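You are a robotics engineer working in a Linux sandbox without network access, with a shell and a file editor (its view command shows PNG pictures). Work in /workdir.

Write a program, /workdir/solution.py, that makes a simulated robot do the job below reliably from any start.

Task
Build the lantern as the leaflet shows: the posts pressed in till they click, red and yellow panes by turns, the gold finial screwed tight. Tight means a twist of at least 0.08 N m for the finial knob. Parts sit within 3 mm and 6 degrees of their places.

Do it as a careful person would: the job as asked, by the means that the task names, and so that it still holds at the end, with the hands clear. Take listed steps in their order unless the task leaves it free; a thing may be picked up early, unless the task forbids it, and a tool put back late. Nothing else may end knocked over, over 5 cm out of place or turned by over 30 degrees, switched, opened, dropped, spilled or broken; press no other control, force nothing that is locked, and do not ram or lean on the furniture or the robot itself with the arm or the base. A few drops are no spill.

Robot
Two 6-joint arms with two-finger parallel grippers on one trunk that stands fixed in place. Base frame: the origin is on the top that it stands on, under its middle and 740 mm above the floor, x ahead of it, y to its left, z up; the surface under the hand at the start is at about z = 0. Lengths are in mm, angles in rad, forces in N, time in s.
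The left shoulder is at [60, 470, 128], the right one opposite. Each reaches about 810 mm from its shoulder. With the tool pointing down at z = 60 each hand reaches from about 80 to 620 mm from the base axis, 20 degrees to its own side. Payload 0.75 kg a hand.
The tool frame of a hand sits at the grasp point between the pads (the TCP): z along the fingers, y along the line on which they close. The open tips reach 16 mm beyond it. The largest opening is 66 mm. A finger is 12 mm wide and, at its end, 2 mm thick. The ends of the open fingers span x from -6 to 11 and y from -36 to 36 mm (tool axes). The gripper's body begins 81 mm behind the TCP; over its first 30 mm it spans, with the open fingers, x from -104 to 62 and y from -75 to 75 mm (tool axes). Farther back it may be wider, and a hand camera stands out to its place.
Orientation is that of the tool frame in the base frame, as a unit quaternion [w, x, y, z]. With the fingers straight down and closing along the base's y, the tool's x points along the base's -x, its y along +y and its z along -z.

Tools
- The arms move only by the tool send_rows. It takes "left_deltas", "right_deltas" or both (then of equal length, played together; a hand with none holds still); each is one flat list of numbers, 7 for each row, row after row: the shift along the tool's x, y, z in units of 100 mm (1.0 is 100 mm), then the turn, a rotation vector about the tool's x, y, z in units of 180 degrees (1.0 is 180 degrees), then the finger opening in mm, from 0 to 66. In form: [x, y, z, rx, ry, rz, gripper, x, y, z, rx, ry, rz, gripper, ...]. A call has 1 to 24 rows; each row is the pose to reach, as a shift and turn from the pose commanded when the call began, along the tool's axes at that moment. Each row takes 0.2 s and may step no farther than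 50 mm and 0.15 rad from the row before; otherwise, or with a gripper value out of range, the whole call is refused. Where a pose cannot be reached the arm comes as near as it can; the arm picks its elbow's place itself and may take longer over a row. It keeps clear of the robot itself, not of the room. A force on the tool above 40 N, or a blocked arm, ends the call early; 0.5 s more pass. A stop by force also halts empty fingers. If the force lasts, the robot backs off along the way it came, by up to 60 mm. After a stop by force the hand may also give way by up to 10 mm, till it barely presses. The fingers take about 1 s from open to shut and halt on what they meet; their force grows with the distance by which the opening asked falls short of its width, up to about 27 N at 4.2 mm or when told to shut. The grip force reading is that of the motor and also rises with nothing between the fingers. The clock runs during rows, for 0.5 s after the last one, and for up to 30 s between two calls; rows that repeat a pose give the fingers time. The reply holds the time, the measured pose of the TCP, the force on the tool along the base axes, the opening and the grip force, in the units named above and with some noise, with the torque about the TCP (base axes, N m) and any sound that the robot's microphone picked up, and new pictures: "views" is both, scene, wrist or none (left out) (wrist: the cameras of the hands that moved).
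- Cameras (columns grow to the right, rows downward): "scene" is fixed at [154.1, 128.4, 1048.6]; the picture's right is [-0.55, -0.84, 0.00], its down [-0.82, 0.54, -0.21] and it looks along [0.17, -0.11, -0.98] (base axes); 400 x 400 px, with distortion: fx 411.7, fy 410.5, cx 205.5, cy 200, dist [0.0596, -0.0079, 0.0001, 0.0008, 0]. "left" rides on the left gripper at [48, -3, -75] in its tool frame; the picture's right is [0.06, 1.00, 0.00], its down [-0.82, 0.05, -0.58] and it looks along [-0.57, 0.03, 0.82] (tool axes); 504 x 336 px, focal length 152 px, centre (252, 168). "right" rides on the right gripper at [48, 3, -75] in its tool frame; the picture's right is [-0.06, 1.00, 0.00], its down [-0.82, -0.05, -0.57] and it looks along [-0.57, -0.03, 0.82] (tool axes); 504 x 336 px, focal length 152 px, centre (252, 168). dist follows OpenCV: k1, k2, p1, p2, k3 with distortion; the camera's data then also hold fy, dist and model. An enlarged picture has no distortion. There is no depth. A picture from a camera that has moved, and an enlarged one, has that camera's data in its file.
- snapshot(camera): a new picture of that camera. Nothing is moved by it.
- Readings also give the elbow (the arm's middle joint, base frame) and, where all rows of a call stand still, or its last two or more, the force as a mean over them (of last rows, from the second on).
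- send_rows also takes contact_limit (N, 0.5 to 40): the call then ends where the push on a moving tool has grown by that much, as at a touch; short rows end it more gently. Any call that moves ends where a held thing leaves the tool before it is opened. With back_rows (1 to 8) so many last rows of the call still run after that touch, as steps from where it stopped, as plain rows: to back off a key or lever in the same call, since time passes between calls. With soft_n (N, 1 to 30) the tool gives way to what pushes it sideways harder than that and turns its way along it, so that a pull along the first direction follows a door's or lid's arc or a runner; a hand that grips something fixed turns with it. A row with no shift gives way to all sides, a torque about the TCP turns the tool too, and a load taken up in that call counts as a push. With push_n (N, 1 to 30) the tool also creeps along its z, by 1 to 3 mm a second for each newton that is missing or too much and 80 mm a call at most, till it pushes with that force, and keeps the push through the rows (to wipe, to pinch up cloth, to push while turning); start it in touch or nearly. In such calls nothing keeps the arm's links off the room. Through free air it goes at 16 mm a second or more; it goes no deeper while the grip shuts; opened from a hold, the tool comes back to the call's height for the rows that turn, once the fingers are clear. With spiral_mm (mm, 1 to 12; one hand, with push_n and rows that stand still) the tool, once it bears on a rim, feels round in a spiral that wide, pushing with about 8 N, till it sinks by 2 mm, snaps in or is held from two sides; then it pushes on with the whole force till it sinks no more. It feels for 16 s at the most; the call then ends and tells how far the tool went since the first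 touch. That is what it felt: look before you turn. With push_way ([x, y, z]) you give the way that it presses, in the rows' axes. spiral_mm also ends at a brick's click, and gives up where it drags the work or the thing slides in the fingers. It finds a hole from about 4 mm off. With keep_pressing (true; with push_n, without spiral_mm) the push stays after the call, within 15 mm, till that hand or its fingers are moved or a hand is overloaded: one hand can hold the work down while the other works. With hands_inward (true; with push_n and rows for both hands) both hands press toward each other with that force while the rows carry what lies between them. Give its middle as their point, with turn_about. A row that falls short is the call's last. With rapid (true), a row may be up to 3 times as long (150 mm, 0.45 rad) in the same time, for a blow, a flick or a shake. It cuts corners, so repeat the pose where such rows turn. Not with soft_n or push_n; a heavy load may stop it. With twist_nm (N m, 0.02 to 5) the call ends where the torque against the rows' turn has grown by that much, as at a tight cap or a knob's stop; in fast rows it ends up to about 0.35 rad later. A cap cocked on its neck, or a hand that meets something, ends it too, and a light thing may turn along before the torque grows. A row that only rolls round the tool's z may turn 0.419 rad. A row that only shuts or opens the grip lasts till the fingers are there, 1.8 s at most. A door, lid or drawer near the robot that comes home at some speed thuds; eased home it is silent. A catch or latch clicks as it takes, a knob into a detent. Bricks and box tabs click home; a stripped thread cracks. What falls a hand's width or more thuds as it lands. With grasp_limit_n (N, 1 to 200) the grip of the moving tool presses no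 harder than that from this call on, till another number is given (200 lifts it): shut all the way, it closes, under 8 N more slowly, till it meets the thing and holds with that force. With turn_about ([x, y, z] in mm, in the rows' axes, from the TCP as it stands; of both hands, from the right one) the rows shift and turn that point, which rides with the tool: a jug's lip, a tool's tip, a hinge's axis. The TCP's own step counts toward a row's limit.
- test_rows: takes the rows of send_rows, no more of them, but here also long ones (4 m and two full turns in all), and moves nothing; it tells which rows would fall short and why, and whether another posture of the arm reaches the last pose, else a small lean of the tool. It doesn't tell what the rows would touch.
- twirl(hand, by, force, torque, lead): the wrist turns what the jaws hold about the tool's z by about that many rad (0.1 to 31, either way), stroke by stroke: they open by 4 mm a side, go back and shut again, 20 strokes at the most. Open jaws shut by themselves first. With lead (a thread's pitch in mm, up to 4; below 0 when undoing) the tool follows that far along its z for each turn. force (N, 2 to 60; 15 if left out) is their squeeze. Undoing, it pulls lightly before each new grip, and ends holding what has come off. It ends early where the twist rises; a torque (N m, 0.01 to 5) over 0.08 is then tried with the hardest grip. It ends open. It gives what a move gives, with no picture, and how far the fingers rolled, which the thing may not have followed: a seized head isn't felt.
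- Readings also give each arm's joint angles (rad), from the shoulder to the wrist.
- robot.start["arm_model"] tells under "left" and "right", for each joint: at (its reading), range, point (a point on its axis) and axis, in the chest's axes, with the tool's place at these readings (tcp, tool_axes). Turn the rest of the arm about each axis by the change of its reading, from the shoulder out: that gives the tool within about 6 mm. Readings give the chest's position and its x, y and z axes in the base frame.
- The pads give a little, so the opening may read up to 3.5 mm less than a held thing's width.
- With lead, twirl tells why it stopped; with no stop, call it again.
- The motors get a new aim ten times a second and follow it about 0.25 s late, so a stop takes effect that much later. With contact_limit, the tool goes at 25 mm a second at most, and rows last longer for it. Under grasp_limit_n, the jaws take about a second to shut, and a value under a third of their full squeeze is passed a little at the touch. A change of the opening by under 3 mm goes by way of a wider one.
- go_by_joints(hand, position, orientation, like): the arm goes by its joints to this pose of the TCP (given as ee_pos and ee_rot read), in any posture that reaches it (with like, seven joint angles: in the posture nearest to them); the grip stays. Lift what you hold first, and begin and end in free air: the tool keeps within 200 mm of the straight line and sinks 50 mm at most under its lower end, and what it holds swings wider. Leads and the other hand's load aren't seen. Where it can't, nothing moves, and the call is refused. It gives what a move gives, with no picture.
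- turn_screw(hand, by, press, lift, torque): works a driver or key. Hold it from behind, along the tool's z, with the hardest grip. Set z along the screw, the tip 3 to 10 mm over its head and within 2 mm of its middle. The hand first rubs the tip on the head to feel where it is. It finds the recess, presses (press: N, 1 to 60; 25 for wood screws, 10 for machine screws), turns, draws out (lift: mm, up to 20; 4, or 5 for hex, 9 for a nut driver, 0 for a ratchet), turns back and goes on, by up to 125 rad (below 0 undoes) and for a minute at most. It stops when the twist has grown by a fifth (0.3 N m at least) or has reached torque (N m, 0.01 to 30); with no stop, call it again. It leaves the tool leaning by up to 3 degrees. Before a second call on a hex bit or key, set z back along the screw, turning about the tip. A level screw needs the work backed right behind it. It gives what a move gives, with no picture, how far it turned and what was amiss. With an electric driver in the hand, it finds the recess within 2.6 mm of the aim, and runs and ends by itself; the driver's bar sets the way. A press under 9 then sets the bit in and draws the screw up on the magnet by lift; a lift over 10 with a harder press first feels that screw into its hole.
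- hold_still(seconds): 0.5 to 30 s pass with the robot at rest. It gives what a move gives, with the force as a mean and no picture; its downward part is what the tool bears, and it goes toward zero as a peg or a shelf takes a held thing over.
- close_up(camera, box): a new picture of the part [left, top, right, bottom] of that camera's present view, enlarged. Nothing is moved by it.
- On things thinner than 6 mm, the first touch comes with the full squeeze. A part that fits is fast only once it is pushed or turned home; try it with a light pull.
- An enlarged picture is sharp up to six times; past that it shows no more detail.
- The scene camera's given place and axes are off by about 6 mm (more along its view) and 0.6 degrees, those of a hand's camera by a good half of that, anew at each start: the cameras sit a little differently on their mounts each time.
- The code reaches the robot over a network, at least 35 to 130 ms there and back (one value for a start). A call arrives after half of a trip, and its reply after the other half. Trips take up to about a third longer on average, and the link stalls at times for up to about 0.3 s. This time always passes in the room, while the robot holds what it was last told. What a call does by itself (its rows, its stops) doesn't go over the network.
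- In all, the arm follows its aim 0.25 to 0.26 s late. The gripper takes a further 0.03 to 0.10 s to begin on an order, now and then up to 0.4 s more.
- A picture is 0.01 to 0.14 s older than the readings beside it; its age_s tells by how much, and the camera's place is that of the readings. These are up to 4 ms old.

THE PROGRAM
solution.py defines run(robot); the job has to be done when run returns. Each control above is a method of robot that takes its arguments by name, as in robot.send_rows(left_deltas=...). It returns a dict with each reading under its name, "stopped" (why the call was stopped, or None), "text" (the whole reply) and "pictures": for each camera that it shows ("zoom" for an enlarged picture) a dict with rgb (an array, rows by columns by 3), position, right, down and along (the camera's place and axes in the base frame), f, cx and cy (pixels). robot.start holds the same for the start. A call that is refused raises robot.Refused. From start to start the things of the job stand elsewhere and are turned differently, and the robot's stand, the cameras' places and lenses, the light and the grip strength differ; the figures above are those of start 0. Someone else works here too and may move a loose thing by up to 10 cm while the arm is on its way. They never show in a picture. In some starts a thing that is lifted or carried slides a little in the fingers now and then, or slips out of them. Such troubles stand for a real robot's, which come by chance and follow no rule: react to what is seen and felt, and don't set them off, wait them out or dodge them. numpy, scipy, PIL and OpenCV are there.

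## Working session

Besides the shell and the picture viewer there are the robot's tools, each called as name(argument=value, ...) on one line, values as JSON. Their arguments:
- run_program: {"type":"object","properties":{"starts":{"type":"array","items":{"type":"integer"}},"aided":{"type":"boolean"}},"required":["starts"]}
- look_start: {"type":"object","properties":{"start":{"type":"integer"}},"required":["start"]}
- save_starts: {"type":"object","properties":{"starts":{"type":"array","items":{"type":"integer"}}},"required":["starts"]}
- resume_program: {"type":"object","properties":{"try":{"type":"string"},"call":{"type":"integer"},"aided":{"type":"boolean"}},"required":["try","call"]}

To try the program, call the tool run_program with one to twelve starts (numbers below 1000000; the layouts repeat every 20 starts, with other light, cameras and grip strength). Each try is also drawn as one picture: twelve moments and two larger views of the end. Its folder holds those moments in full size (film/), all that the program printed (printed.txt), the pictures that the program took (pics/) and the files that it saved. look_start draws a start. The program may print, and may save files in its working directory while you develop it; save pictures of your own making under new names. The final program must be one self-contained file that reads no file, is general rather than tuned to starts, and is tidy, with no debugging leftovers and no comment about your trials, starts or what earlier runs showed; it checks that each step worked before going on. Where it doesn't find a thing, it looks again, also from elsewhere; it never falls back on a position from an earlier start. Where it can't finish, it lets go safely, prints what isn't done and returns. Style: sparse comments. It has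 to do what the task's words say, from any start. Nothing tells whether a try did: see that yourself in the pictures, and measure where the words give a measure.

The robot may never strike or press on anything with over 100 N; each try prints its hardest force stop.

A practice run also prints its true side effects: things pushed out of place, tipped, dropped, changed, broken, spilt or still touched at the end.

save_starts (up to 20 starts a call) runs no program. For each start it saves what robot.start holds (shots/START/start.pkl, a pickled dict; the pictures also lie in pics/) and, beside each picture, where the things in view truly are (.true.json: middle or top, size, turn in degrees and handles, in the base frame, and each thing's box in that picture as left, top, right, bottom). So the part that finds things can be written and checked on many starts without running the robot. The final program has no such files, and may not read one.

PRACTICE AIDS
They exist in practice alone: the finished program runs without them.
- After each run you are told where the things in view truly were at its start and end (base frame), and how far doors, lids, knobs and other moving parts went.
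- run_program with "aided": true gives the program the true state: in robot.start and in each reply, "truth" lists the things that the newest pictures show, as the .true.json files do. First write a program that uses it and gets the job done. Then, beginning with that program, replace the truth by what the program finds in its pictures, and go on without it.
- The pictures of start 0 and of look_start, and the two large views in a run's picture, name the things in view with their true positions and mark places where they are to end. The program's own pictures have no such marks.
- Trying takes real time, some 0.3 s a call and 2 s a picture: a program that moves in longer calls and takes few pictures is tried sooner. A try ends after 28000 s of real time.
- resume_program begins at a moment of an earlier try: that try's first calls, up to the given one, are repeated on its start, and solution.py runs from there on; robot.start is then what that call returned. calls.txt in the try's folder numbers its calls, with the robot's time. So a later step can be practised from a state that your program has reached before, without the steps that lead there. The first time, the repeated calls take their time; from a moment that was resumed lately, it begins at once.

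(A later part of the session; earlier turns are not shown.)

run_program(starts=[67,68,69,70,71,72,73,74,75,76,77,78])

```text
start 67: the program ran to its end; ended at 1361 s after 762 calls; force stops 0; side effects: none; picture: runs/043_start67/film.png
truly, at the start (base frame, mm): electric candle middle [521.0, -91.0, 36.0], turned -180.0 degrees; red pane middle [438.0, -228.0, 71.0], turned -102.0 degrees; yellow pane middle [418.0, -305.0, 71.0], turned -102.0 degrees; red pane middle [479.0, -237.0, 71.0], turned -102.0 degrees; yellow pane middle [462.0, -315.0, 71.0], turned -102.0 degrees; red pane middle [523.0, -246.0, 71.0], turned -102.0 degrees; yellow pane middle [506.0, -324.0, 71.0], turned -102.0 degrees; lantern frame middle [135.0, 219.0, 7.0], turned 2.0 degrees; lantern roof middle [102.0, -282.0, 35.0], turned 100.0 degrees; lantern post middle [394.0, 264.0, 79.0], turned 94.0 degrees; lantern post middle [398.0, 212.0, 79.0], turned 94.0 degrees; lantern post middle [401.0, 160.0, 79.0], turned 94.0 degrees; lantern post middle [446.0, 267.0, 79.0], turned 94.0 degrees; lantern post middle [449.0, 215.0, 79.0], turned 94.0 degrees; lantern post middle [453.0, 163.0, 79.0], turned 94.0 degrees; finial knob middle [545.0, 230.0, 22.0], turned -5.0 degrees
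truly, at the end (base frame, mm): electric candle middle [285.0, -20.0, 54.0], turned -150.0 degrees; red pane middle [315.0, 31.0, 84.0], turned -30.0 degrees; red pane middle [226.0, -20.0, 84.0], turned -90.0 degrees; yellow pane middle [256.0, -71.0, 84.0], turned -30.0 degrees; red pane middle [315.0, -71.0, 84.0], turned -150.0 degrees; lantern frame middle [286.0, -20.0, 159.0], turned 30.0 degrees; lantern roof middle [287.0, -20.0, 192.0], turned 149.0 degrees; lantern post middle [285.0, -88.0, 92.0], turned 60.0 degrees; lantern post middle [227.0, -54.0, 92.0], turned 60.0 degrees; lantern post middle [345.0, 14.0, 92.0], turned 74.0 degrees; lantern post middle [344.0, -54.0, 92.0], turned 61.0 degrees; lantern post middle [227.0, 14.0, 92.0], turned 45.0 degrees; finial knob middle [287.0, -20.0, 239.0], turned -36.0 degrees; front stop middle [264.0, 450.0, 30.0], turned -90.0 degrees; small yellow cup middle [350.0, 422.0, 30.0], turned -65.0 degrees; yellow price ticket middle [216.0, 450.0, 23.0], turned -90.0 degrees
done
time 1360.5 placed 16

start 68: the program ran to its end; ended at 1417 s after 788 calls; force stops 0; side effects: none; picture: runs/043_start68/film.png
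truly, at the start (base frame, mm): electric candle middle [503.0, 332.0, 36.0], turned 8.0 degrees; red pane middle [397.0, -258.0, 71.0], turned -64.0 degrees; yellow pane middle [429.0, -331.0, 71.0], turned -64.0 degrees; red pane middle [435.0, -240.0, 71.0], turned -64.0 degrees; yellow pane middle [470.0, -312.0, 71.0], turned -64.0 degrees; red pane middle [475.0, -220.0, 71.0], turned -64.0 degrees; yellow pane middle [510.0, -292.0, 71.0], turned -64.0 degrees; lantern frame middle [229.0, 231.0, 7.0], turned 88.0 degrees; lantern roof middle [69.0, -204.0, 35.0], turned -153.0 degrees; lantern post middle [386.0, 228.0, 79.0], turned 92.0 degrees; lantern post middle [387.0, 176.0, 79.0], turned 92.0 degrees; lantern post middle [389.0, 124.0, 79.0], turned 92.0 degrees; lantern post middle [438.0, 230.0, 79.0], turned 92.0 degrees; lantern post middle [439.0, 178.0, 79.0], turned 92.0 degrees; lantern post middle [441.0, 126.0, 79.0], turned 92.0 degrees; finial knob middle [514.0, 49.0, 22.0], turned -9.0 degrees
truly, at the end (base frame, mm): electric candle middle [285.0, -20.0, 54.0], turned -37.0 degrees; yellow pane middle [256.0, -71.0, 84.0], turned 150.0 degrees; red pane middle [226.0, -20.0, 84.0], turned -90.0 degrees; red pane middle [315.0, -71.0, 84.0], turned -150.0 degrees; lantern frame middle [285.0, -19.0, 159.0], turned 90.0 degrees; lantern roof middle [286.0, -19.0, 192.0], turned -149.0 degrees; lantern post middle [285.0, -88.0, 92.0], turned 75.0 degrees; lantern post middle [344.0, -54.0, 92.0], turned 75.0 degrees; lantern post middle [226.0, -54.0, 92.0], turned 60.0 degrees; lantern post middle [344.0, 14.0, 92.0], turned 64.0 degrees; lantern post middle [226.0, 14.0, 92.0], turned 60.0 degrees; finial knob middle [286.0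, -19.0, 239.0], turned -39.0 degrees; front stop middle [264.0, 450.0, 30.0], turned -90.0 degrees; small yellow cup middle [350.0, 422.0, 30.0], turned -65.0 degrees; yellow price ticket middle [216.0, 450.0, 23.0], turned -90.0 degrees; front stop middle [264.0, 518.0, 30.0], turned -90.0 degrees
done
time 1416.5 placed 16

start 69: the program ran to its end; ended at 1353 s after 776 calls; force stops 0; side effects: none; picture: runs/043_start69/film.png
truly, at the start (base frame, mm): electric candle middle [430.0, -119.0, 36.0], turned 116.0 degrees; red pane middle [361.0, -295.0, 71.0], turned -117.0 degrees; yellow pane middle [322.0, -365.0, 71.0], turned -117.0 degrees; red pane middle [398.0, -314.0, 71.0], turned -117.0 degrees; yellow pane middle [362.0, -385.0, 71.0], turned -117.0 degrees; red pane middle [438.0, -334.0, 71.0], turned -117.0 degrees; yellow pane middle [403.0, -406.0, 71.0], turned -117.0 degrees; lantern frame middle [183.0, 207.0, 7.0], turned 66.0 degrees; lantern roof middle [156.0, -287.0, 35.0], turned -30.0 degrees; lantern post middle [377.0, 244.0, 79.0], turned 94.0 degrees; lantern post middle [380.0, 192.0, 79.0], turned 94.0 degrees; lantern post middle [383.0, 141.0, 79.0], turned 94.0 degrees; lantern post middle [429.0, 248.0, 79.0], turned 94.0 degrees; lantern post middle [432.0, 196.0, 79.0], turned 94.0 degrees; lantern post middle [435.0, 144.0, 79.0], turned 94.0 degrees; finial knob middle [631.0, -292.0, 22.0], turned -163.0 degrees
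truly, at the end (base frame, mm): electric candle middle [285.0, -69.0, 54.0], turned 132.0 degrees; red pane middle [314.0, -19.0, 84.0], turned -30.0 degrees; yellow pane middle [255.0, -19.0, 84.0], turned -149.0 degrees; red pane middle [315.0, -121.0, 84.0], turned -150.0 degrees; lantern frame middle [286.0, -69.0, 159.0], turned 90.0 degrees; lantern roof middle [286.0, -69.0, 192.0], turned 30.0 degrees; lantern post middle [286.0, -138.0, 92.0], turned 61.0 degrees; lantern post middle [344.0, -104.0, 92.0], turned 76.0 degrees; lantern post middle [227.0, -105.0, 92.0], turned 60.0 degrees; lantern post middle [344.0, -36.0, 92.0], turned 61.0 degrees; lantern post middle [226.0, -37.0, 92.0], turned 61.0 degrees; lantern post middle [285.0, -2.0, 92.0], turned 76.0 degrees; finial knob middle [286.0, -69.0, 239.0], turned -118.0 degrees; front stop middle [264.0, 400.0, 30.0], turned -90.0 degrees; front stop middle [264.0, 468.0, 30.0], turned -90.0 degrees; small yellow cup middle [350.0, 372.0, 30.0], turned -65.0 degrees
done
time 1352.5 placed 16

start 70: the program ran to its end; ended at 1426 s after 800 calls; force stops 0; side effects: none; picture: runs/043_start70/film.png
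truly, at the start (base frame, mm): electric candle middle [551.0, 237.0, 36.0], turned -129.0 degrees; red pane middle [418.0, -300.0, 71.0], turned -91.0 degrees; yellow pane middle [413.0, -380.0, 71.0], turned -91.0 degrees; red pane middle [459.0, -301.0, 71.0], turned -91.0 degrees; yellow pane middle [458.0, -381.0, 71.0], turned -91.0 degrees; red pane middle [504.0, -302.0, 71.0], turned -91.0 degrees; yellow pane middle [503.0, -382.0, 71.0], turned -91.0 degrees; lantern frame middle [150.0, 222.0, 7.0], turned 59.0 degrees; lantern roof middle [85.0, -195.0, 35.0], turned 107.0 degrees; lantern post middle [404.0, 273.0, 79.0], turned 79.0 degrees; lantern post middle [394.0, 222.0, 79.0], turned 79.0 degrees; lantern post middle [385.0, 171.0, 79.0], turned 79.0 degrees; lantern post middle [455.0, 264.0, 79.0], turned 79.0 degrees; lantern post middle [445.0, 212.0, 79.0], turned 79.0 degrees; lantern post middle [436.0, 161.0, 79.0], turned 79.0 degrees; finial knob middle [402.0, -149.0, 22.0], turned -36.0 degrees
truly, at the end (base frame, mm): electric candle middle [284.0, -70.0, 54.0], turned 155.0 degrees; red pane middle [315.0, -19.0, 84.0], turned -30.0 degrees; yellow pane middle [256.0, -19.0, 84.0], turned -150.0 degrees; red pane middle [226.0, -70.0, 84.0], turned -90.0 degrees; yellow pane middle [256.0, -121.0, 84.0], turned 150.0 degrees; red pane middle [315.0, -121.0, 84.0], turned -150.0 degrees; lantern frame middle [286.0, -69.0, 159.0], turned 90.0 degrees; lantern roof middle [286.0, -69.0, 192.0], turned 30.0 degrees; lantern post middle [285.0, -138.0, 92.0], turned 30.0 degrees; lantern post middle [344.0, -104.0, 92.0], turned 60.0 degrees; lantern post middle [226.0, -104.0, 92.0], turned 45.0 degrees; lantern post middle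 [344.0, -36.0, 92.0], turned 45.0 degrees; lantern post middle [226.0, -36.0, 92.0], turned 46.0 degrees; lantern post middle [285.0, -2.0, 92.0], turned 60.0 degrees; finial knob middle [286.0, -69.0, 239.0], turned -66.0 degrees; front stop middle [264.0, 400.0, 30.0], turned -90.0 degrees
done
time 1425.4 placed 16

start 71: the program ran to its end; ended at 1576 s after 923 calls; force stops 0; side effects: none; picture: runs/043_start71/film.png
truly, at the start (base frame, mm): electric candle middle [442.0, -44.0, 36.0], turned -16.0 degrees; red pane middle [442.0, -206.0, 71.0], turned -118.0 degrees; yellow pane middle [401.0, -275.0, 71.0], turned -118.0 degrees; red pane middle [478.0, -226.0, 71.0], turned -118.0 degrees; yellow pane middle [440.0, -296.0, 71.0], turned -118.0 degrees; red pane middle [518.0, -247.0, 71.0], turned -118.0 degrees; yellow pane middle [480.0, -318.0, 71.0], turned -118.0 degrees; lantern frame middle [73.0, 175.0, 7.0], turned 173.0 degrees; lantern roof middle [116.0, -232.0, 35.0], turned -180.0 degrees; lantern post middle [435.0, 313.0, 79.0], turned 62.0 degrees; lantern post middle [411.0, 267.0, 79.0], turned 62.0 degrees; lantern post middle [387.0, 221.0, 79.0], turned 62.0 degrees; lantern post middle [481.0, 289.0, 79.0], turned 62.0 degrees; lantern post middle [457.0, 243.0, 79.0], turned 62.0 degrees; lantern post middle [433.0, 197.0, 79.0], turned 62.0 degrees; finial knob middle [446.0, 11.0, 22.0], turned 7.0 degrees
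truly, at the end (base frame, mm): yellow pane middle [256.0, 31.0, 84.0], turned -150.0 degrees; red pane middle [226.0, -20.0, 84.0], turned -90.0 degrees; yellow pane middle [256.0, -71.0, 84.0], turned -30.0 degrees; red pane middle [315.0, -71.0, 84.0], turned -150.0 degrees; yellow pane middle [344.0, -20.0, 84.0], turned -90.0 degrees; lantern frame middle [286.0, -20.0, 159.0], turned -150.0 degrees; lantern roof middle [286.0, -20.0, 192.0], turned -150.0 degrees; lantern post middle [344.0, -54.0, 92.0], turned 29.0 degrees; lantern post middle [285.0, -88.0, 92.0], turned 15.0 degrees; lantern post middle [226.0, 14.0, 92.0], turned 30.0 degrees; lantern post middle [344.0, 14.0, 92.0], turned 30.0 degrees; lantern post middle [226.0, -54.0, 92.0], turned 15.0 degrees; lantern post middle [285.0, 48.0, 92.0], turned 46.0 degrees; finial knob middle [286.0, -20.0, 239.0], turned 38.0 degrees; front stop middle [264.0, 450.0, 30.0], turned -90.0 degrees; small yellow cup middle [350.0, 422.0, 30.0], turned -65.0 degrees
done
time 1576.3 placed 16

start 72: the program ran to its end; ended at 1444 s after 821 calls; force stops 0; side effects: none; picture: runs/043_start72/film.png
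truly, at the start (base frame, mm): electric candle middle [444.0, -2.0, 36.0], turned -156.0 degrees; red pane middle [381.0, -304.0, 71.0], turned -104.0 degrees; yellow pane middle [359.0, -381.0, 71.0], turned -104.0 degrees; red pane middle [421.0, -314.0, 71.0], turned -104.0 degrees; yellow pane middle [402.0, -392.0, 71.0], turned -104.0 degrees; red pane middle [465.0, -325.0, 71.0], turned -104.0 degrees; yellow pane middle [446.0, -402.0, 71.0], turned -104.0 degrees; lantern frame middle [233.0, 167.0, 7.0], turned -120.0 degrees; lantern roof middle [212.0, -316.0, 35.0], turned 117.0 degrees; lantern post middle [447.0, 182.0, 79.0], turned 92.0 degrees; lantern post middle [449.0, 130.0, 79.0], turned 92.0 degrees; lantern post middle [451.0, 78.0, 79.0], turned 92.0 degrees; lantern post middle [499.0, 184.0, 79.0], turned 92.0 degrees; lantern post middle [501.0, 132.0, 79.0], turned 92.0 degrees; lantern post middle [503.0, 80.0, 79.0], turned 92.0 degrees; finial knob middle [474.0, -196.0, 22.0], turned -140.0 degrees
truly, at the end (base frame, mm): electric candle middle [285.0, -70.0, 54.0], turned -141.0 degrees; red pane middle [226.0, -69.0, 84.0], turned -90.0 degrees; red pane middle [315.0, -121.0, 84.0], turned -150.0 degrees; lantern frame middle [286.0, -69.0, 159.0], turned -150.0 degrees; lantern roof middle [286.0, -69.0, 192.0], turned 150.0 degrees; lantern post middle [285.0, -138.0, 92.0], turned 60.0 degrees; lantern post middle [344.0, -104.0, 92.0], turned 74.0 degrees; lantern post middle [344.0, -36.0, 92.0], turned 60.0 degrees; finial knob middle [286.0, -69.0, 239.0], turned -110.0 degrees; front stop middle [264.0, 400.0, 30.0], turned -90.0 degrees; front stop middle [264.0, 468.0, 30.0], turned -90.0 degrees; small yellow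 cup middle [350.0, 372.0, 30.0], turned -65.0 degrees; small red cup middle [350.0, 460.0, 30.0], turned -90.0 degrees; yellow price ticket middle [216.0, 400.0, 23.0], turned -90.0 degrees; red price ticket middle [216.0, 468.0, 23.0], turned -90.0 degrees; front stop middle [264.0, 536.0, 30.0], turned -90.0 degrees
done
time 1443.9 placed 16

start 73: the program ran to its end; ended at 1441 s after 806 calls; force stops 0; side effects: none; picture: runs/043_start73/film.png
truly, at the start (base frame, mm): electric candle middle [518.0, -32.0, 36.0], turned -27.0 degrees; red pane middle [406.0, -224.0, 71.0], turned -74.0 degrees; yellow pane middle [425.0, -302.0, 71.0], turned -74.0 degrees; red pane middle [446.0, -212.0, 71.0], turned -74.0 degrees; yellow pane middle [468.0, -289.0, 71.0], turned -74.0 degrees; red pane middle [489.0, -200.0, 71.0], turned -74.0 degrees; yellow pane middle [511.0, -277.0, 71.0], turned -74.0 degrees; lantern frame middle [98.0, 205.0, 7.0], turned 75.0 degrees; lantern roof middle [197.0, -305.0, 35.0], turned 51.0 degrees; lantern post middle [356.0, 278.0, 79.0], turned 72.0 degrees; lantern post middle [340.0, 229.0, 79.0], turned 72.0 degrees; lantern post middle [325.0, 179.0, 79.0], turned 72.0 degrees; lantern post middle [390.0, 213.0, 79.0], turned 72.0 degrees; lantern post middle [374.0, 163.0, 79.0], turned 72.0 degrees; finial knob middle [448.0, -97.0, 22.0], turned 123.0 degrees; post holder middle [365.0, 221.0, 9.0], turned -108.0 degrees
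truly, at the end (base frame, mm): electric candle middle [285.0, -19.0, 54.0], turned 3.0 degrees; red pane middle [227.0, -19.0, 84.0], turned -90.0 degrees; yellow pane middle [256.0, -70.0, 84.0], turned -30.0 degrees; red pane middle [315.0, -71.0, 84.0], turned -150.0 degrees; lantern frame middle [286.0, -19.0, 159.0], turned 90.0 degrees; lantern roof middle [286.0, -19.0, 192.0], turned 91.0 degrees; lantern post middle [285.0, -88.0, 92.0], turned 30.0 degrees; lantern post middle [344.0, -54.0, 92.0], turned 60.0 degrees; lantern post middle [227.0, -54.0, 92.0], turned 45.0 degrees; lantern post middle [344.0, 14.0, 92.0], turned 30.0 degrees; lantern post middle [227.0, 14.0, 92.0], turned 45.0 degrees; lantern post middle [285.0, 48.0, 92.0], turned 60.0 degrees; finial knob middle [286.0, -19.0, 239.0], turned 139.0 degrees; front stop middle [264.0, 450.0, 30.0], turned -90.0 degrees; small yellow cup middle [350.0, 422.0, 30.0], turned -65.0 degrees; yellow price ticket middle [216.0, 450.0, 23.0], turned -90.0 degrees
done
time 1440.6 placed 16

start 74: the program ran to its end; ended at 1412 s after 825 calls; force stops 0; side effects: none; picture: runs/043_start74/film.png
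truly, at the start (base frame, mm): electric candle middle [476.0, -36.0, 36.0], turned -35.0 degrees; red pane middle [418.0, -197.0, 71.0], turned -85.0 degrees; yellow pane middle [422.0, -277.0, 71.0], turned -85.0 degrees; red pane middle [460.0, -193.0, 71.0], turned -85.0 degrees; yellow pane middle [467.0, -273.0, 71.0], turned -85.0 degrees; red pane middle [505.0, -189.0, 71.0], turned -85.0 degrees; yellow pane middle [512.0, -269.0, 71.0], turned -85.0 degrees; lantern frame middle [168.0, 219.0, 7.0], turned 175.0 degrees; lantern roof middle [278.0, -340.0, 35.0], turned 110.0 degrees; lantern post middle [357.0, 209.0, 79.0], turned 127.0 degrees; lantern post middle [388.0, 168.0, 79.0], turned 127.0 degrees; lantern post middle [420.0, 126.0, 79.0], turned 127.0 degrees; lantern post middle [398.0, 241.0, 79.0], turned 127.0 degrees; lantern post middle [430.0, 199.0, 79.0], turned 127.0 degrees; lantern post middle [461.0, 158.0, 79.0], turned 127.0 degrees; finial knob middle [344.0, -158.0, 22.0], turned 126.0 degrees
truly, at the end (base frame, mm): electric candle middle [285.0, -21.0, 54.0], turned -19.0 degrees; red pane middle [313.0, 31.0, 84.0], turned -29.0 degrees; yellow pane middle [254.0, 30.0, 84.0], turned -149.0 degrees; red pane middle [226.0, -21.0, 84.0], turned -89.0 degrees; red pane middle [315.0, -71.0, 84.0], turned -149.0 degrees; lantern frame middle [285.0, -20.0, 159.0], turned -149.0 degrees; lantern roof middle [286.0, -20.0, 192.0], turned 151.0 degrees; lantern post middle [285.0, -89.0, 92.0], turned 106.0 degrees; lantern post middle [344.0, -54.0, 92.0], turned 105.0 degrees; lantern post middle [225.0, 13.0, 92.0], turned 106.0 degrees; lantern post middle [343.0, 14.0, 92.0], turned 108.0 degrees; lantern post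 middle [226.0, -55.0, 92.0], turned 91.0 degrees; lantern post middle [284.0, 47.0, 92.0], turned 106.0 degrees; finial knob middle [286.0, -20.0, 239.0], turned 118.0 degrees; front stop middle [264.0, 450.0, 30.0], turned -90.0 degrees; small yellow cup middle [350.0, 422.0, 30.0], turned -65.0 degrees
done
time 1412.3 placed 16

start 75: the program ran to its end; ended at 1377 s after 796 calls; force stops 0; side effects: none; picture: runs/043_start75/film.png
truly, at the start (base frame, mm): electric candle middle [513.0, 9.0, 36.0], turned 156.0 degrees; red pane middle [397.0, -253.0, 71.0], turned -88.0 degrees; yellow pane middle [397.0, -333.0, 71.0], turned -88.0 degrees; red pane middle [438.0, -252.0, 71.0], turned -88.0 degrees; yellow pane middle [442.0, -332.0, 71.0], turned -88.0 degrees; red pane middle [483.0, -250.0, 71.0], turned -88.0 degrees; yellow pane middle [487.0, -330.0, 71.0], turned -88.0 degrees; lantern frame middle [182.0, 184.0, 7.0], turned 144.0 degrees; lantern roof middle [175.0, -304.0, 35.0], turned 28.0 degrees; lantern post middle [441.0, 219.0, 79.0], turned 77.0 degrees; lantern post middle [430.0, 169.0, 79.0], turned 77.0 degrees; lantern post middle [418.0, 118.0, 79.0], turned 77.0 degrees; lantern post middle [492.0, 208.0, 79.0], turned 77.0 degrees; lantern post middle [480.0, 157.0, 79.0], turned 77.0 degrees; lantern post middle [468.0, 106.0, 79.0], turned 77.0 degrees; finial knob middle [337.0, 128.0, 22.0], turned -65.0 degrees
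truly, at the end (base frame, mm): red pane middle [315.0, -19.0, 84.0], turned -30.0 degrees; yellow pane middle [256.0, -19.0, 84.0], turned -150.0 degrees; red pane middle [226.0, -70.0, 84.0], turned -90.0 degrees; yellow pane middle [255.0, -121.0, 84.0], turned -30.0 degrees; red pane middle [315.0, -121.0, 84.0], turned -150.0 degrees; yellow pane middle [344.0, -70.0, 84.0], turned -90.0 degrees; lantern frame middle [286.0, -70.0, 159.0], turned -150.0 degrees; lantern roof middle [286.0, -70.0, 192.0], turned 90.0 degrees; lantern post middle [285.0, -138.0, 92.0], turned 30.0 degrees; lantern post middle [344.0, -104.0, 92.0], turned 60.0 degrees; lantern post middle [226.0, -104.0, 92.0], turned 45.0 degrees; lantern post middle [344.0, -36.0, 92.0], turned 41.0 degrees; lantern post middle [226.0, -36.0, 92.0], turned 49.0 degrees; lantern post middle [285.0, -2.0, 92.0], turned 60.0 degrees; finial knob middle [286.0, -70.0, 239.0], turned -95.0 degrees; front stop middle [264.0, 400.0, 30.0], turned -90.0 degrees
done
time 1376.8 placed 16

start 76: the program ran to its end; ended at 1449 s after 838 calls; force stops 0; side effects: none; picture: runs/043_start76/film.png
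truly, at the start (base frame, mm): electric candle middle [413.0, -148.0, 36.0], turned -92.0 degrees; red pane middle [391.0, -274.0, 71.0], turned -84.0 degrees; yellow pane middle [396.0, -354.0, 71.0], turned -84.0 degrees; red pane middle [433.0, -269.0, 71.0], turned -84.0 degrees; yellow pane middle [441.0, -349.0, 71.0], turned -84.0 degrees; red pane middle [478.0, -265.0, 71.0], turned -84.0 degrees; yellow pane middle [485.0, -345.0, 71.0], turned -84.0 degrees; lantern frame middle [219.0, 144.0, 7.0], turned -80.0 degrees; lantern roof middle [137.0, -306.0, 35.0], turned 80.0 degrees; lantern post middle [381.0, 199.0, 79.0], turned 101.0 degrees; lantern post middle [391.0, 148.0, 79.0], turned 101.0 degrees; lantern post middle [401.0, 97.0, 79.0], turned 101.0 degrees; lantern post middle [432.0, 209.0, 79.0], turned 101.0 degrees; lantern post middle [442.0, 158.0, 79.0], turned 101.0 degrees; lantern post middle [452.0, 107.0, 79.0], turned 101.0 degrees; finial knob middle [541.0, 159.0, 22.0], turned -124.0 degrees
truly, at the end (base frame, mm): electric candle middle [285.0, -69.0, 54.0], turned -76.0 degrees; red pane middle [226.0, -70.0, 84.0], turned -90.0 degrees; yellow pane middle [256.0, -121.0, 84.0], turned -30.0 degrees; red pane middle [315.0, -121.0, 84.0], turned -150.0 degrees; lantern frame middle [286.0, -70.0, 159.0], turned -30.0 degrees; lantern roof middle [286.0, -70.0, 192.0], turned 30.0 degrees; lantern post middle [285.0, -138.0, 92.0], turned 60.0 degrees; lantern post middle [226.0, -104.0, 92.0], turned 74.0 degrees; lantern post middle [344.0, -36.0, 92.0], turned 88.0 degrees; lantern post middle [344.0, -104.0, 92.0], turned 75.0 degrees; lantern post middle [285.0, -2.0, 92.0], turned 75.0 degrees; lantern post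 middle [226.0, -36.0, 92.0], turned 73.0 degrees; finial knob middle [286.0, -70.0, 239.0], turned -168.0 degrees; front stop middle [264.0, 400.0, 30.0], turned -90.0 degrees; small yellow cup middle [350.0, 372.0, 30.0], turned -65.0 degrees; front stop middle [264.0, 468.0, 30.0], turned -90.0 degrees
done
time 1448.8 placed 16

start 77: the program ran to its end; ended at 1425 s after 776 calls; force stops 0; side effects: none; picture: runs/043_start77/film.png
truly, at the start (base frame, mm): electric candle middle [430.0, -24.0, 36.0], turned -73.0 degrees; red pane middle [382.0, -265.0, 71.0], turned -90.0 degrees; yellow pane middle [378.0, -345.0, 71.0], turned -90.0 degrees; red pane middle [423.0, -265.0, 71.0], turned -90.0 degrees; yellow pane middle [423.0, -345.0, 71.0], turned -90.0 degrees; red pane middle [468.0, -265.0, 71.0], turned -90.0 degrees; yellow pane middle [468.0, -345.0, 71.0], turned -90.0 degrees; lantern frame middle [186.0, 171.0, 7.0], turned 140.0 degrees; lantern roof middle [158.0, -300.0, 35.0], turned -17.0 degrees; lantern post middle [427.0, 207.0, 79.0], turned 125.0 degrees; lantern post middle [457.0, 164.0, 79.0], turned 125.0 degrees; lantern post middle [486.0, 122.0, 79.0], turned 125.0 degrees; lantern post middle [470.0, 237.0, 79.0], turned 125.0 degrees; lantern post middle [499.0, 194.0, 79.0], turned 125.0 degrees; lantern post middle [529.0, 151.0, 79.0], turned 125.0 degrees; finial knob middle [426.0, -148.0, 22.0], turned -74.0 degrees
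truly, at the end (base frame, mm): electric candle middle [286.0, -69.0, 54.0], turned -59.0 degrees; yellow pane middle [255.0, -121.0, 84.0], turned 150.0 degrees; red pane middle [315.0, -121.0, 84.0], turned -150.0 degrees; lantern frame middle [286.0, -69.0, 159.0], turned 150.0 degrees; lantern roof middle [286.0, -69.0, 192.0], turned 30.0 degrees; lantern post middle [285.0, -138.0, 92.0], turned 90.0 degrees; lantern post middle [344.0, -104.0, 92.0], turned 89.0 degrees; lantern post middle [227.0, -36.0, 92.0], turned 75.0 degrees; finial knob middle [286.0, -69.0, 239.0], turned -15.0 degrees; front stop middle [264.0, 400.0, 30.0], turned -90.0 degrees; front stop middle [264.0, 468.0, 30.0], turned -90.0 degrees; yellow price ticket middle [216.0, 400.0, 23.0], turned -90.0 degrees; small yellow cup middle [350.0, 372.0, 30.0], turned -65.0 degrees; small red cup middle [350.0, 460.0, 30.0], turned -90.0 degrees; red price ticket middle [216.0, 468.0, 23.0], turned -90.0 degrees; front stop middle [264.0, 536.0, 30.0], turned -90.0 degrees
done
time 1425.3 placed 16

start 78: the program ran to its end; ended at 1434 s after 844 calls; force stops 0; side effects: none; picture: runs/043_start78/film.png
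truly, at the start (base frame, mm): electric candle middle [463.0, -70.0, 36.0], turned -88.0 degrees; red pane middle [406.0, -262.0, 71.0], turned -83.0 degrees; yellow pane middle [413.0, -342.0, 71.0], turned -83.0 degrees; red pane middle [448.0, -257.0, 71.0], turned -83.0 degrees; yellow pane middle [457.0, -336.0, 71.0], turned -83.0 degrees; red pane middle [492.0, -252.0, 71.0], turned -83.0 degrees; yellow pane middle [502.0, -331.0, 71.0], turned -83.0 degrees; lantern frame middle [263.0, 169.0, 7.0], turned 107.0 degrees; lantern roof middle [233.0, -324.0, 35.0], turned 109.0 degrees; lantern post middle [436.0, 127.0, 79.0], turned 102.0 degrees; lantern post middle [447.0, 77.0, 79.0], turned 102.0 degrees; lantern post middle [458.0, 26.0, 79.0], turned 102.0 degrees; lantern post middle [487.0, 138.0, 79.0], turned 102.0 degrees; lantern post middle [498.0, 88.0, 79.0], turned 102.0 degrees; lantern post middle [509.0, 37.0, 79.0], turned 102.0 degrees; finial knob middle [394.0, -451.0, 22.0], turned -23.0 degrees
truly, at the end (base frame, mm): electric candle middle [286.0, -69.0, 54.0], turned -73.0 degrees; yellow pane middle [256.0, -18.0, 84.0], turned -150.0 degrees; red pane middle [227.0, -69.0, 84.0], turned -90.0 degrees; yellow pane middle [256.0, -121.0, 84.0], turned -30.0 degrees; red pane middle [314.0, -121.0, 84.0], turned -150.0 degrees; lantern frame middle [286.0, -69.0, 159.0], turned 90.0 degrees; lantern roof middle [286.0, -68.0, 192.0], turned 150.0 degrees; lantern post middle [344.0, -104.0, 92.0], turned 90.0 degrees; lantern post middle [226.0, -104.0, 92.0], turned 74.0 degrees; lantern post middle [285.0, -138.0, 92.0], turned 105.0 degrees; lantern post middle [227.0, -36.0, 92.0], turned 75.0 degrees; lantern post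 middle [286.0, -2.0, 92.0], turned 89.0 degrees; finial knob middle [286.0, -68.0, 239.0], turned 37.0 degrees; front stop middle [264.0, 400.0, 30.0], turned -90.0 degrees; front stop middle [264.0, 468.0, 30.0], turned -90.0 degrees; yellow price ticket middle [216.0, 400.0, 23.0], turned -90.0 degrees
done
time 1434.3 placed 16
```

```bash
cd /workdir/runs; for s in 043_start*; do echo "== $s"; grep -E "LEAN|steadied|TROUBLE|RISEN" $s/trace.txt | awk '{ if ($0 ~ /LEAN/) {printf "%s ", $(NF-4)} else print $0 }' | tr '\n' ' '; echo; done
```

```text
== 043_start67
-4.29 -0.32 [472 743s] steadied +3.30 -0.15 [485 764s] steadied -0.15 -6.44 +0.19 [508 802s] steadied -0.13 -2.59 -0.10 [528 832s] steadied -0.40 -0.14 -0.18 +0.36 -0.10 +0.01 
== 043_start68
+0.36 +0.21 -3.97 +6.30 +5.79 -0.50 [516 812s] steadied +0.00 +2.94 -2.90 +4.37 -0.32 [548 860s] steadied -0.12 +0.49 +0.14 +0.36 +0.15 -0.37 -0.24 
== 043_start69
+0.06 +0.01 -3.20 +0.06 [492 781s] steadied +0.17 +3.10 +0.14 [508 802s] steadied -2.97 +3.54 -2.55 -6.02 +0.12 [539 840s] steadied +0.03 -0.04 +0.15 +0.00 +0.44 +0.07 
== 043_start70
-0.02 -0.20 -0.10 +0.20 -0.07 -4.73 -6.38 -6.26 -5.09 -4.18 -6.30 -6.23 -5.78 -6.44 -4.98 -6.39 +0.22 [584 918s] steadied -0.55 -0.20 +0.03 +0.10 -0.17 +0.29 
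== 043_start71
-6.55 -6.50 -5.84 -6.26 -0.15 [563 884s] steadied +0.17 +6.67 +5.57 -5.13 -4.03 -6.09 +0.19 [608 943s] steadied -6.41 -6.48 -6.52 -5.01 -5.19 -6.55 +0.32 [656 1001s] steadied +3.22 -0.20 [672 1024s] steadied -5.14 -0.14 [683 1040s] steadied +0.26 +0.08 +0.16 +0.32 -0.41 +0.06 [729 1122s] TROUBLE left arm stopped: stopped in row 9 (left hand): the held thing left the tool; the commanded pose is now the measured one ['take', 'draw_out', 'glide', 'follow', 'send'] 
== 043_start72
+0.10 -0.00 +4.05 -3.66 -0.06 [541 864s] steadied +6.31 -0.57 [556 883s] steadied +3.59 -0.23 [567 897s] steadied -2.41 +6.51 -0.02 [586 921s] steadied -0.14 -0.06 +0.09 -0.03 +0.76 -0.12 
== 043_start73
-3.74 +6.29 -0.51 [490 780s] steadied +0.00 +0.05 +0.24 -6.21 -6.55 +4.55 +6.67 -0.74 [546 861s] steadied +0.05 -0.75 -0.01 -0.05 +0.26 -0.54 +0.20 
== 043_start74
-0.68 +0.13 +3.54 -2.93 +3.11 +3.36 -2.89 -6.30 +0.29 [538 815s] steadied -6.46 +6.37 +6.84 +6.56 +0.03 [574 859s] steadied +0.30 -4.05 +0.19 [594 888s] steadied -0.14 -0.03 +0.32 -0.27 +0.14 +0.03 
== 043_start75
+0.14 +0.02 +2.58 +0.07 [501 789s] steadied +2.28 -4.24 -0.01 [525 817s] steadied -2.25 +4.65 +0.00 [546 841s] steadied +0.04 -0.17 -0.05 -0.01 -0.08 -0.31 -0.03 
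== 043_start76
-2.94 +2.74 +3.19 +6.40 +6.45 -0.33 [507 801s] steadied -0.15 +6.25 +4.83 +5.58 +6.23 -0.25 [549 860s] steadied +0.02 -0.09 -3.92 -6.48 +0.32 [574 892s] steadied -0.39 -0.04 -0.15 -0.07 +0.12 +0.20 
== 043_start77
+0.19 -0.11 +0.32 +0.06 +2.09 -2.64 +0.20 [511 853s] steadied +6.63 +4.69 -5.57 +0.56 [542 890s] steadied -0.13 -0.05 +0.25 -0.00 -0.12 +0.51 
== 043_start78
-2.42 -0.11 [494 788s] steadied +0.11 +0.53 +6.34 -3.63 -5.17 +0.05 [539 849s] steadied +0.04 -6.54 -6.44 +2.87 -3.69 +2.78 +4.72 +6.12 +4.63 +5.58 -0.07 [612 929s] steadied -0.19 +0.01 +0.50 -0.02 -0.02 -0.23 
```

```bash
cd /workdir/dev; cat parts/00_head.py parts/10_arm.py
```

```text
"""Builds the New Year lantern: candle, posts, panes, frame, roof, finial.

Lengths are in mm, angles in rad, poses are 4 x 4 matrices in the base frame.
"""
import copy

import cv2
import numpy as np
from scipy.ndimage import binary_opening, gaussian_filter1d, maximum_filter1d
from scipy.optimize import least_squares
from scipy.sparse.csgraph import dijkstra
from scipy.spatial.transform import Rotation

DEG = np.pi / 180
SIXTH = np.pi / 3
UP = np.array([0.0, 0.0, 1.0])


class Trouble(Exception):
    """A step did not work out."""


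# ---------------------------------------------------------------- poses

def rot(v):
    return cv2.Rodrigues(np.array(v, float))[0]


def rotvec(R):
    return Rotation.from_matrix(R).as_rotvec()


def pose(p=(0, 0, 0), R=None):
    T = np.eye(4)
    T[:3, 3] = p
    if R is not None:
        T[:3, :3] = R
    return T


def flat(x, y, z=0.0, yaw=0.0):
    return pose((x, y, z), rot(UP * yaw))


def inv(T):
    return pose(-T[:3, :3].T @ T[:3, 3], T[:3, :3].T)


def step(x):
    return pose(x[:3], rot(x[3:]))


def gap_between(A, B):
    """Shift and turn from pose A to pose B, along A's axes."""
    D = inv(A) @ B
    return np.r_[D[:3, 3], rotvec(D[:3, :3])]


def carried(T):
    """The matrix that gives a small shift and turn of frame T as one of its parent frame."""
    R = T[:3, :3]
    return np.block([[R, np.cross(T[:3, 3], R.T).T], [np.zeros((3, 3)), R]])


def apply(T, P):
    return np.asarray(P, float) @ T[:3, :3].T + T[:3, 3]


def raised(T, dz):
    return pose(UP * dz) @ T


def yaw_of(T):
    return np.arctan2(T[1, 0], T[0, 0])


def wrap(a, period=2 * np.pi):
    return (a + period / 2) % period - period / 2


def polar(r, a, z=0.0):
    return np.array([r * np.cos(a), r * np.sin(a), z])


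def pointing(p, heading, lean=0.0):
    """Tool pose whose camera looks toward `heading`, the fingers leaning that way."""
    return pose(p, rot(UP * heading) @ np.diag([-1.0, 1, -1]) @ rot((0, -lean, 0)))


def norm(v):
    return np.linalg.norm(v, axis=-1)


# ---------------------------------------------------------------- arms

JOINTS = [0, 1, 3, 4, 5, 6]
STIFFNESS = np.array([43, 265, 227, 78, 37, 10.4])
FRICTION = np.array([2.2, 5.6, 8.3, 2.7, 2.7, 2.0]) * 1e-3
MASSES = np.array([0.56, 0.69, 0.02, 0.05])
FULL_OPEN = 66.0
PADS = np.array([3.0, 0.0, 10.0])
FINGER = np.array([(8.2, 0, 18), (-1.7, 0, 18), (-1.7, 2, 18), (8.2, 2, 18),
                   (26, 6, -60), (-30, 6, -60), (-30, 36, -60), (26, 36, -60)])
FINGER_MARK = 128


class Arm:
    """One arm: its kinematics as read, its calibration, and a servo for its soft joints."""

    def __init__(self, robot, hand):
        self.robot, self.hand = robot, hand
        start = robot.start
        model = start["arm_model"][hand]
        chest = np.array(start[hand + "_ee_pos"]) - model["tcp"]
        self.at = np.array(model["at"])[JOINTS]
        self.limits = np.array(model["range"])[JOINTS] + (0.08, -0.08)
        self.limits[2, 0] = 0.25
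        self.points = np.array(model["point"])[JOINTS] + chest
        self.axes = np.array(model["axis"])[JOINTS]
        self.axes /= norm(self.axes)[:, None]
        self.cross = np.array([np.cross(np.eye(3), a) for a in self.axes])
        self.home = pose(model["tcp"] + chest,
                         Rotation.from_matrix(np.array(model["tool_axes"]).T).as_matrix())
        self.shoulder = self.points[1]
        self.side = np.sign(self.shoulder[1])
        self.lens_data = start["pictures"][hand]
        self.mount = inv(self.home) @ camera_pose(self.lens_data)
        self.lens, self.eyes = self.mount.copy(), []
        self.error = np.zeros(15)
        self.grip = FULL_OPEN
        self.load = self.hold = self.first_hold = None
        self.table = None
        self.heard = ""
        self.take_in(start)
        self.lose_aim()

    def links(self, q):
        """Each link's displacement from the model's posture; q may be a stack."""
        turn = (q - self.at)[..., None, None]
        R = np.eye(3) + np.sin(turn) * self.cross + (1 - np.cos(turn)) * (self.cross @ self.cross)
        T = np.zeros(R.shape[:-2] + (4, 4))
        T[..., :3, :3] = R
        T[..., :3, 3] = self.points - (R @ self.points[..., None])[..., 0]
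        T[..., 3, 3] = 1
        for i in range(1, 6):
            T[..., i, :, :] = T[..., i - 1, :, :] @ T[..., i, :, :]
        return T

    def read_pose(self, q):
        return self.links(q)[..., 5, :, :] @ self.home

    def camera(self, q, error=None):
        e = self.error if error is None else error
        return pose(e[12:]) @ self.read_pose(q + e[:6]) @ self.mount @ step(e[6:12])

    def tool(self, q=None):
        """Where the fingers truly are."""
        return self.camera(self.q if q is None else q) @ inv(self.lens)

    def screws(self, q):
        T = self.links(q)
        points = (T[:, :3, :3] @ self.points[..., None])[..., 0] + T[:, :3, 3]
        return points, (T[:, :3, :3] @ self.axes[..., None])[..., 0]

    def jacobian(self, q, point):
        points, axes = self.screws(q)
        return np.c_[np.cross(axes, point - points), axes].T

    def solve(self, forward, T, q):
        for _ in range(25):
            F = forward(q)
            miss = np.r_[T[:3, 3] - F[:3, 3], 200 * rotvec(T[:3, :3] @ F[:3, :3].T)]
            if norm(miss) < 0.01:
                return q
            J = self.jacobian(q, F[:3, 3]) * np.repeat([1, 200], 3)[:, None]
            dq = np.linalg.solve(J.T @ J + np.eye(6), J.T @ miss)
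            q = q + dq * min(1, 0.6 / abs(dq).max())
            q[2] = max(q[2], 0.04)
        return None

    def heading(self, p):
        return np.arctan2(p[1] - self.shoulder[1], p[0] - self.shoulder[0])

    def reach(self, T, near=None):
        """Joint angles that put the fingers at T, or None."""
        wrist = apply(T, (0, 0, -norm(self.points[4] - self.home[:3, 3])))
        span = norm(self.points[2] - self.shoulder) + norm(self.points[4] - self.points[2])
        if norm(wrist - self.shoulder) > span + 10:
            return None
        if near is None:
            heading = self.heading(wrist)
            roll = wrap(np.arctan2(-T[0, 1], T[1, 1]) - heading) * self.side
            near = np.array([-heading * self.side, 0.4, 1.1, 0, 1.4, roll])
        q = self.solve(self.tool, T, near)
        if q is None or (q < self.limits[:, 0]).any() or (q > self.limits[:, 1]).any():
            return None
        return q

    def weight_levers(self, q):
        points, axes = self.screws(q)
        hand = apply(self.read_pose(q), [(0, 0, 0), (-100, 0, 0)])
        lever = [np.cross(axes, c - points)[:, 2] * (np.arange(6) <= last)
                 for c, last in zip((points[2], points[4], *hand), (1, 3, 5, 5))]
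        return np.array(lever).T * 9.81e-3

    def sag(self, q):
        """How far the joints' aims lie from q when they just carry the arm."""
        return self.weight_levers(q) @ MASSES / STIFFNESS + (0, -0.0018, 0, 0, 0.001, 0)

    def band(self, q):
        """How far an aim may lead a joint before friction lets it go."""
        return FRICTION + (0, 0.48 * abs(self.sag(q)[1]), 0, 0, 0, 0)

    def take_in(self, reply):
        self.q = np.array(reply[self.hand + "_joint angles"])[JOINTS]
        self.gap = reply[self.hand + "_finger_gap"]
        self.sharpen(np.zeros(3), reply[self.hand + "_ee_pos"])
        self.heard += str(reply.get("heard", ""))

    def sharpen(self, point, read):
        """Refines the rounded joint angles by the read place of a point of the tool."""
        place = apply(self.read_pose(self.q), point)
        J = self.jacobian(self.q, place)[:3]
        self.q = self.q + J.T @ np.linalg.solve(J @ J.T + 4e4 * np.eye(3), read - place)

    def call(self, tool, **arguments):
        try:
            reply = getattr(self.robot, tool)(**arguments)
        except self.robot.Refused as refusal:
            raise Trouble(f"{tool} refused: {refusal}")
        self.take_in(reply)
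        return reply

    def lose_aim(self):
        self.aim = self.read_pose(self.q + self.sag(self.q))

    def fix_aim(self):
        """Gives an absolute aim, from which the relative rows are then counted."""
        x, y, z, w = Rotation.from_matrix(self.aim[:3, :3]).as_quat()
        self.call("go_by_joints", hand=self.hand, position=self.aim[:3, 3].tolist(),
                  orientation=[w, x, y, z], like=np.insert(self.q, 2, 0).tolist())

    def send(self, aims, grip=None, **options):
        """Sends joint aims as rows; raises Trouble if the robot stops."""
        self.grip = self.grip if grip is None else grip
        todo = list(self.read_pose(np.array(aims)))
        while todo:
            rows, last = [], self.aim
            while todo and len(rows) < 24:
                d = gap_between(last, todo[0])
                n = int(max(norm(d[:3]) / 48, norm(d[3:]) / 0.145)) + 1
                last = last @ step(d / n) if n > 1 else todo.pop(0)
                d = gap_between(self.aim, last)
                rows.append([*d[:3] / 100, *d[3:] / np.pi, self.grip])
            reply = self.call("send_rows", **{self.hand + "_deltas": np.ravel(rows).tolist()}, **options)
            self.aim = last
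            if reply["stopped"] or "out of reach" in reply["text"]:
                self.lose_aim()
            if reply["stopped"]:
                raise Trouble(f"{self.hand} arm stopped: {reply['stopped']}")

    def follow(self, path, grip=None, **options):
        """Runs through the joint path, leading each joint by its sag and friction."""
        moves = np.diff([self.q, *path], axis=0)
        ways = np.sign(moves) * (abs(moves) > 1e-4)
        ways[:, abs(moves).sum(0) < 4e-4] = 0
        aims = [q + self.sag(q) + self.band(q) * way
                for q, way in zip([self.q, *path], [0.85 * ways[0], *ways])]
        self.send(aims + [aims[-1]] * 2 + [path[-1] + self.sag(path[-1])], grip, **options)

    def give(self, q, point, force):
        """How far the joints' aims must lead q for this point of the tool to exert the force."""
        J = self.jacobian(q, apply(self.tool(q), point))[:3]
        return J.T @ force / 1000 / STIFFNESS

    def press(self, T, point, force, rows=4):
        """Moves to T and then bears straight down with this force, in N, at the point."""
        path = self.line(T, 3)
        q = path[-1]
        lead = self.sag(q) + self.band(q) * (0, 1, 0, 0, 0, 0)
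        load = self.give(q, point, -UP * force)
        self.send([p + lead for p in path] + [q + lead + load * min(k / rows, 1) for k in range(1, rows + 3)])

    def relax(self, grip=None, **options):
        self.send([self.q + self.sag(self.q)], grip, **options)

    def settle(self, q, point, within, tries=6, across=None):
        """Nudges the lighter joints till this point of the tool is where q puts it, seen from above."""
        goal = apply(self.tool(q), point)
        lead, rest = np.zeros(6), self.q
        for _ in range(tries):
            miss = (goal - apply(self.tool(), point))[:2]
            if across is not None:
                miss = across * (across @ miss)
            if norm(miss) < within:
                break
            J = self.jacobian(self.q, goal)[:2][:, [0, 4]]
            dq = np.zeros(6)
            dq[[0, 4]] = np.linalg.solve(J, miss)
            dq[[0, 4]] *= abs(dq[[0, 4]]) * norm(J.T) > 0.5 * within
            target = np.where([1, 0, 0, 0, 1, 0], self.q + dq, rest)
            self.send([target + self.sag(q) + lead + 0.8 * self.band(q) * np.sign(dq)])
            lead += 0.6 * (target - self.q) * (dq != 0)

    def strain(self, tools):
        """How awkward each of these tool poses is for the arm."""
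        wrist = tools[..., :3, 3] - 200 * tools[..., :3, 2] - self.shoulder
        heading = np.arctan2(wrist[..., 1], wrist[..., 0])
        roll = wrap(np.arctan2(-tools[..., 0, 1], tools[..., 1, 1]) - heading)
        aside = tools[..., 1, 2] * np.cos(heading) - tools[..., 0, 2] * np.sin(heading)
        cost = (np.maximum(norm(wrist) - 555, 0) / 25) ** 2 + 0.25 * roll ** 2 + 3 * aside ** 2
        return np.where((norm(wrist) < 599) & (abs(roll) < 2.7), cost, np.inf)

    def spaced(self, corners, pace):
        """Rows along a joint path with these corners, easing in and out of each leg."""
        path = []
        for a, b in zip(corners, corners[1:]):
            probes = self.read_pose(np.linspace(a, b, 5))[:, :3, 3]
            n = int(max(norm(np.diff(probes, axis=0)).sum() / pace, abs(b - a).max() / 0.11)) + 1
            rates = np.minimum(np.minimum(np.arange(1, n + 3), np.arange(n + 2, 0, -1)), 2.5)
            path += [a + (b - a) * s for s in np.cumsum(rates) / rates.sum()]
        return path

    def line(self, T, pace):
        """Joint path on the straight line from here to T."""
        here, q, path = self.tool(), self.q, []
        d = gap_between(here, T)
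        n = int(max(norm(d[:3]) / pace, norm(d[3:]) * 150 / pace)) + 1
        for k in range(1, n + 1):
            q = self.solve(self.tool, here @ step(d * k / n), q)
            if q is None:
                raise Trouble(f"out of the {self.hand} arm's reach")
            path.append(q)
        return path

    def glide(self, T, pace=10.0, **options):
        self.follow(self.line(T, pace), **options)

    def set_grip(self, *grips, **options):
        self.grip = grips[-1]
        rows = [value for grip in grips for value in (0, 0, 0, 0, 0, 0, grip)]
        self.call("send_rows", **{self.hand + "_deltas": rows}, **options)

    def roll(self, by, pace=0.4, **options):
        """Turns the wrist alone; gives whether it was stopped, and the twist that it bears."""
        n = int(abs(by) / pace) + 1
        rows = [[0, 0, 0, 0, 0, by * min(k / n, 1) / np.pi, self.grip] for k in range(1, n + 3)]
        reply = self.call("send_rows", **{self.hand + "_deltas": np.ravel(rows).tolist()}, **options)
        self.aim = self.aim @ flat(0, 0, 0, by)
        if reply["stopped"]:
            self.lose_aim()
        return bool(reply["stopped"]), -self.tool()[:3, 2] @ reply[self.hand + "_torque"]

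    def grips(self, kind):
        return max(kind.width - 4.5, kind.width / 2) < self.gap < kind.width + 2

    def held(self):
        return self.tool() @ self.hold

    def look(self, points=None):
        """A view, enlarged so that it just takes in these points."""
        if points is None:
            picture = self.robot.snapshot(camera=self.hand)["pictures"][self.hand]
        else:
            picture = self.robot.close_up(camera=self.hand, box=self.box_around(points))["pictures"]["zoom"]
        self.eyes.append(apply(inv(self.read_pose(self.q)), picture["position"]))
        self.sharpen(np.median(self.eyes, 0), picture["position"])
        view = View(picture, self.camera(self.q), self.tool())
        view.q, view.table = self.q, self.table
        for side in (1, -1):
            view.cover(apply(view.tool, (FINGER + (0, self.gap / 2, 0)) * (1, side, 1)), FINGER_MARK)
        view.cover(apply(view.tool, rectangle(10, 75, -62) - (10, 0, 0)))
        if self.load:
            self.load.T = self.held()
        return view

    def box_around(self, points):
        whole = self.lens_data
        X = apply(inv(self.camera(self.q)), points)
        X = X[X[:, 2] > 10]
        size = np.array(whole["rgb"].shape[1::-1])
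        low, high = np.zeros(2), size
        if len(X):
            uv = np.clip((whole["cx"], whole["cy"]) + whole["f"] * X[:, :2] / X[:, 2:], 0, size)
            low, high = uv.min(0), uv.max(0)
        span = size * np.clip(np.ceil(((high - low) / size).max() * 168), 28, 160) / 168
        corner = np.clip((low + high - span) / 2, 0, size - span).round()
        return [int(round(v)) for v in (*corner, *(corner + span))]


def camera_pose(picture):
    R = np.array([picture["right"], picture["down"], picture["along"]]).T
    return pose(picture["position"], Rotation.from_matrix(R).as_matrix())
```

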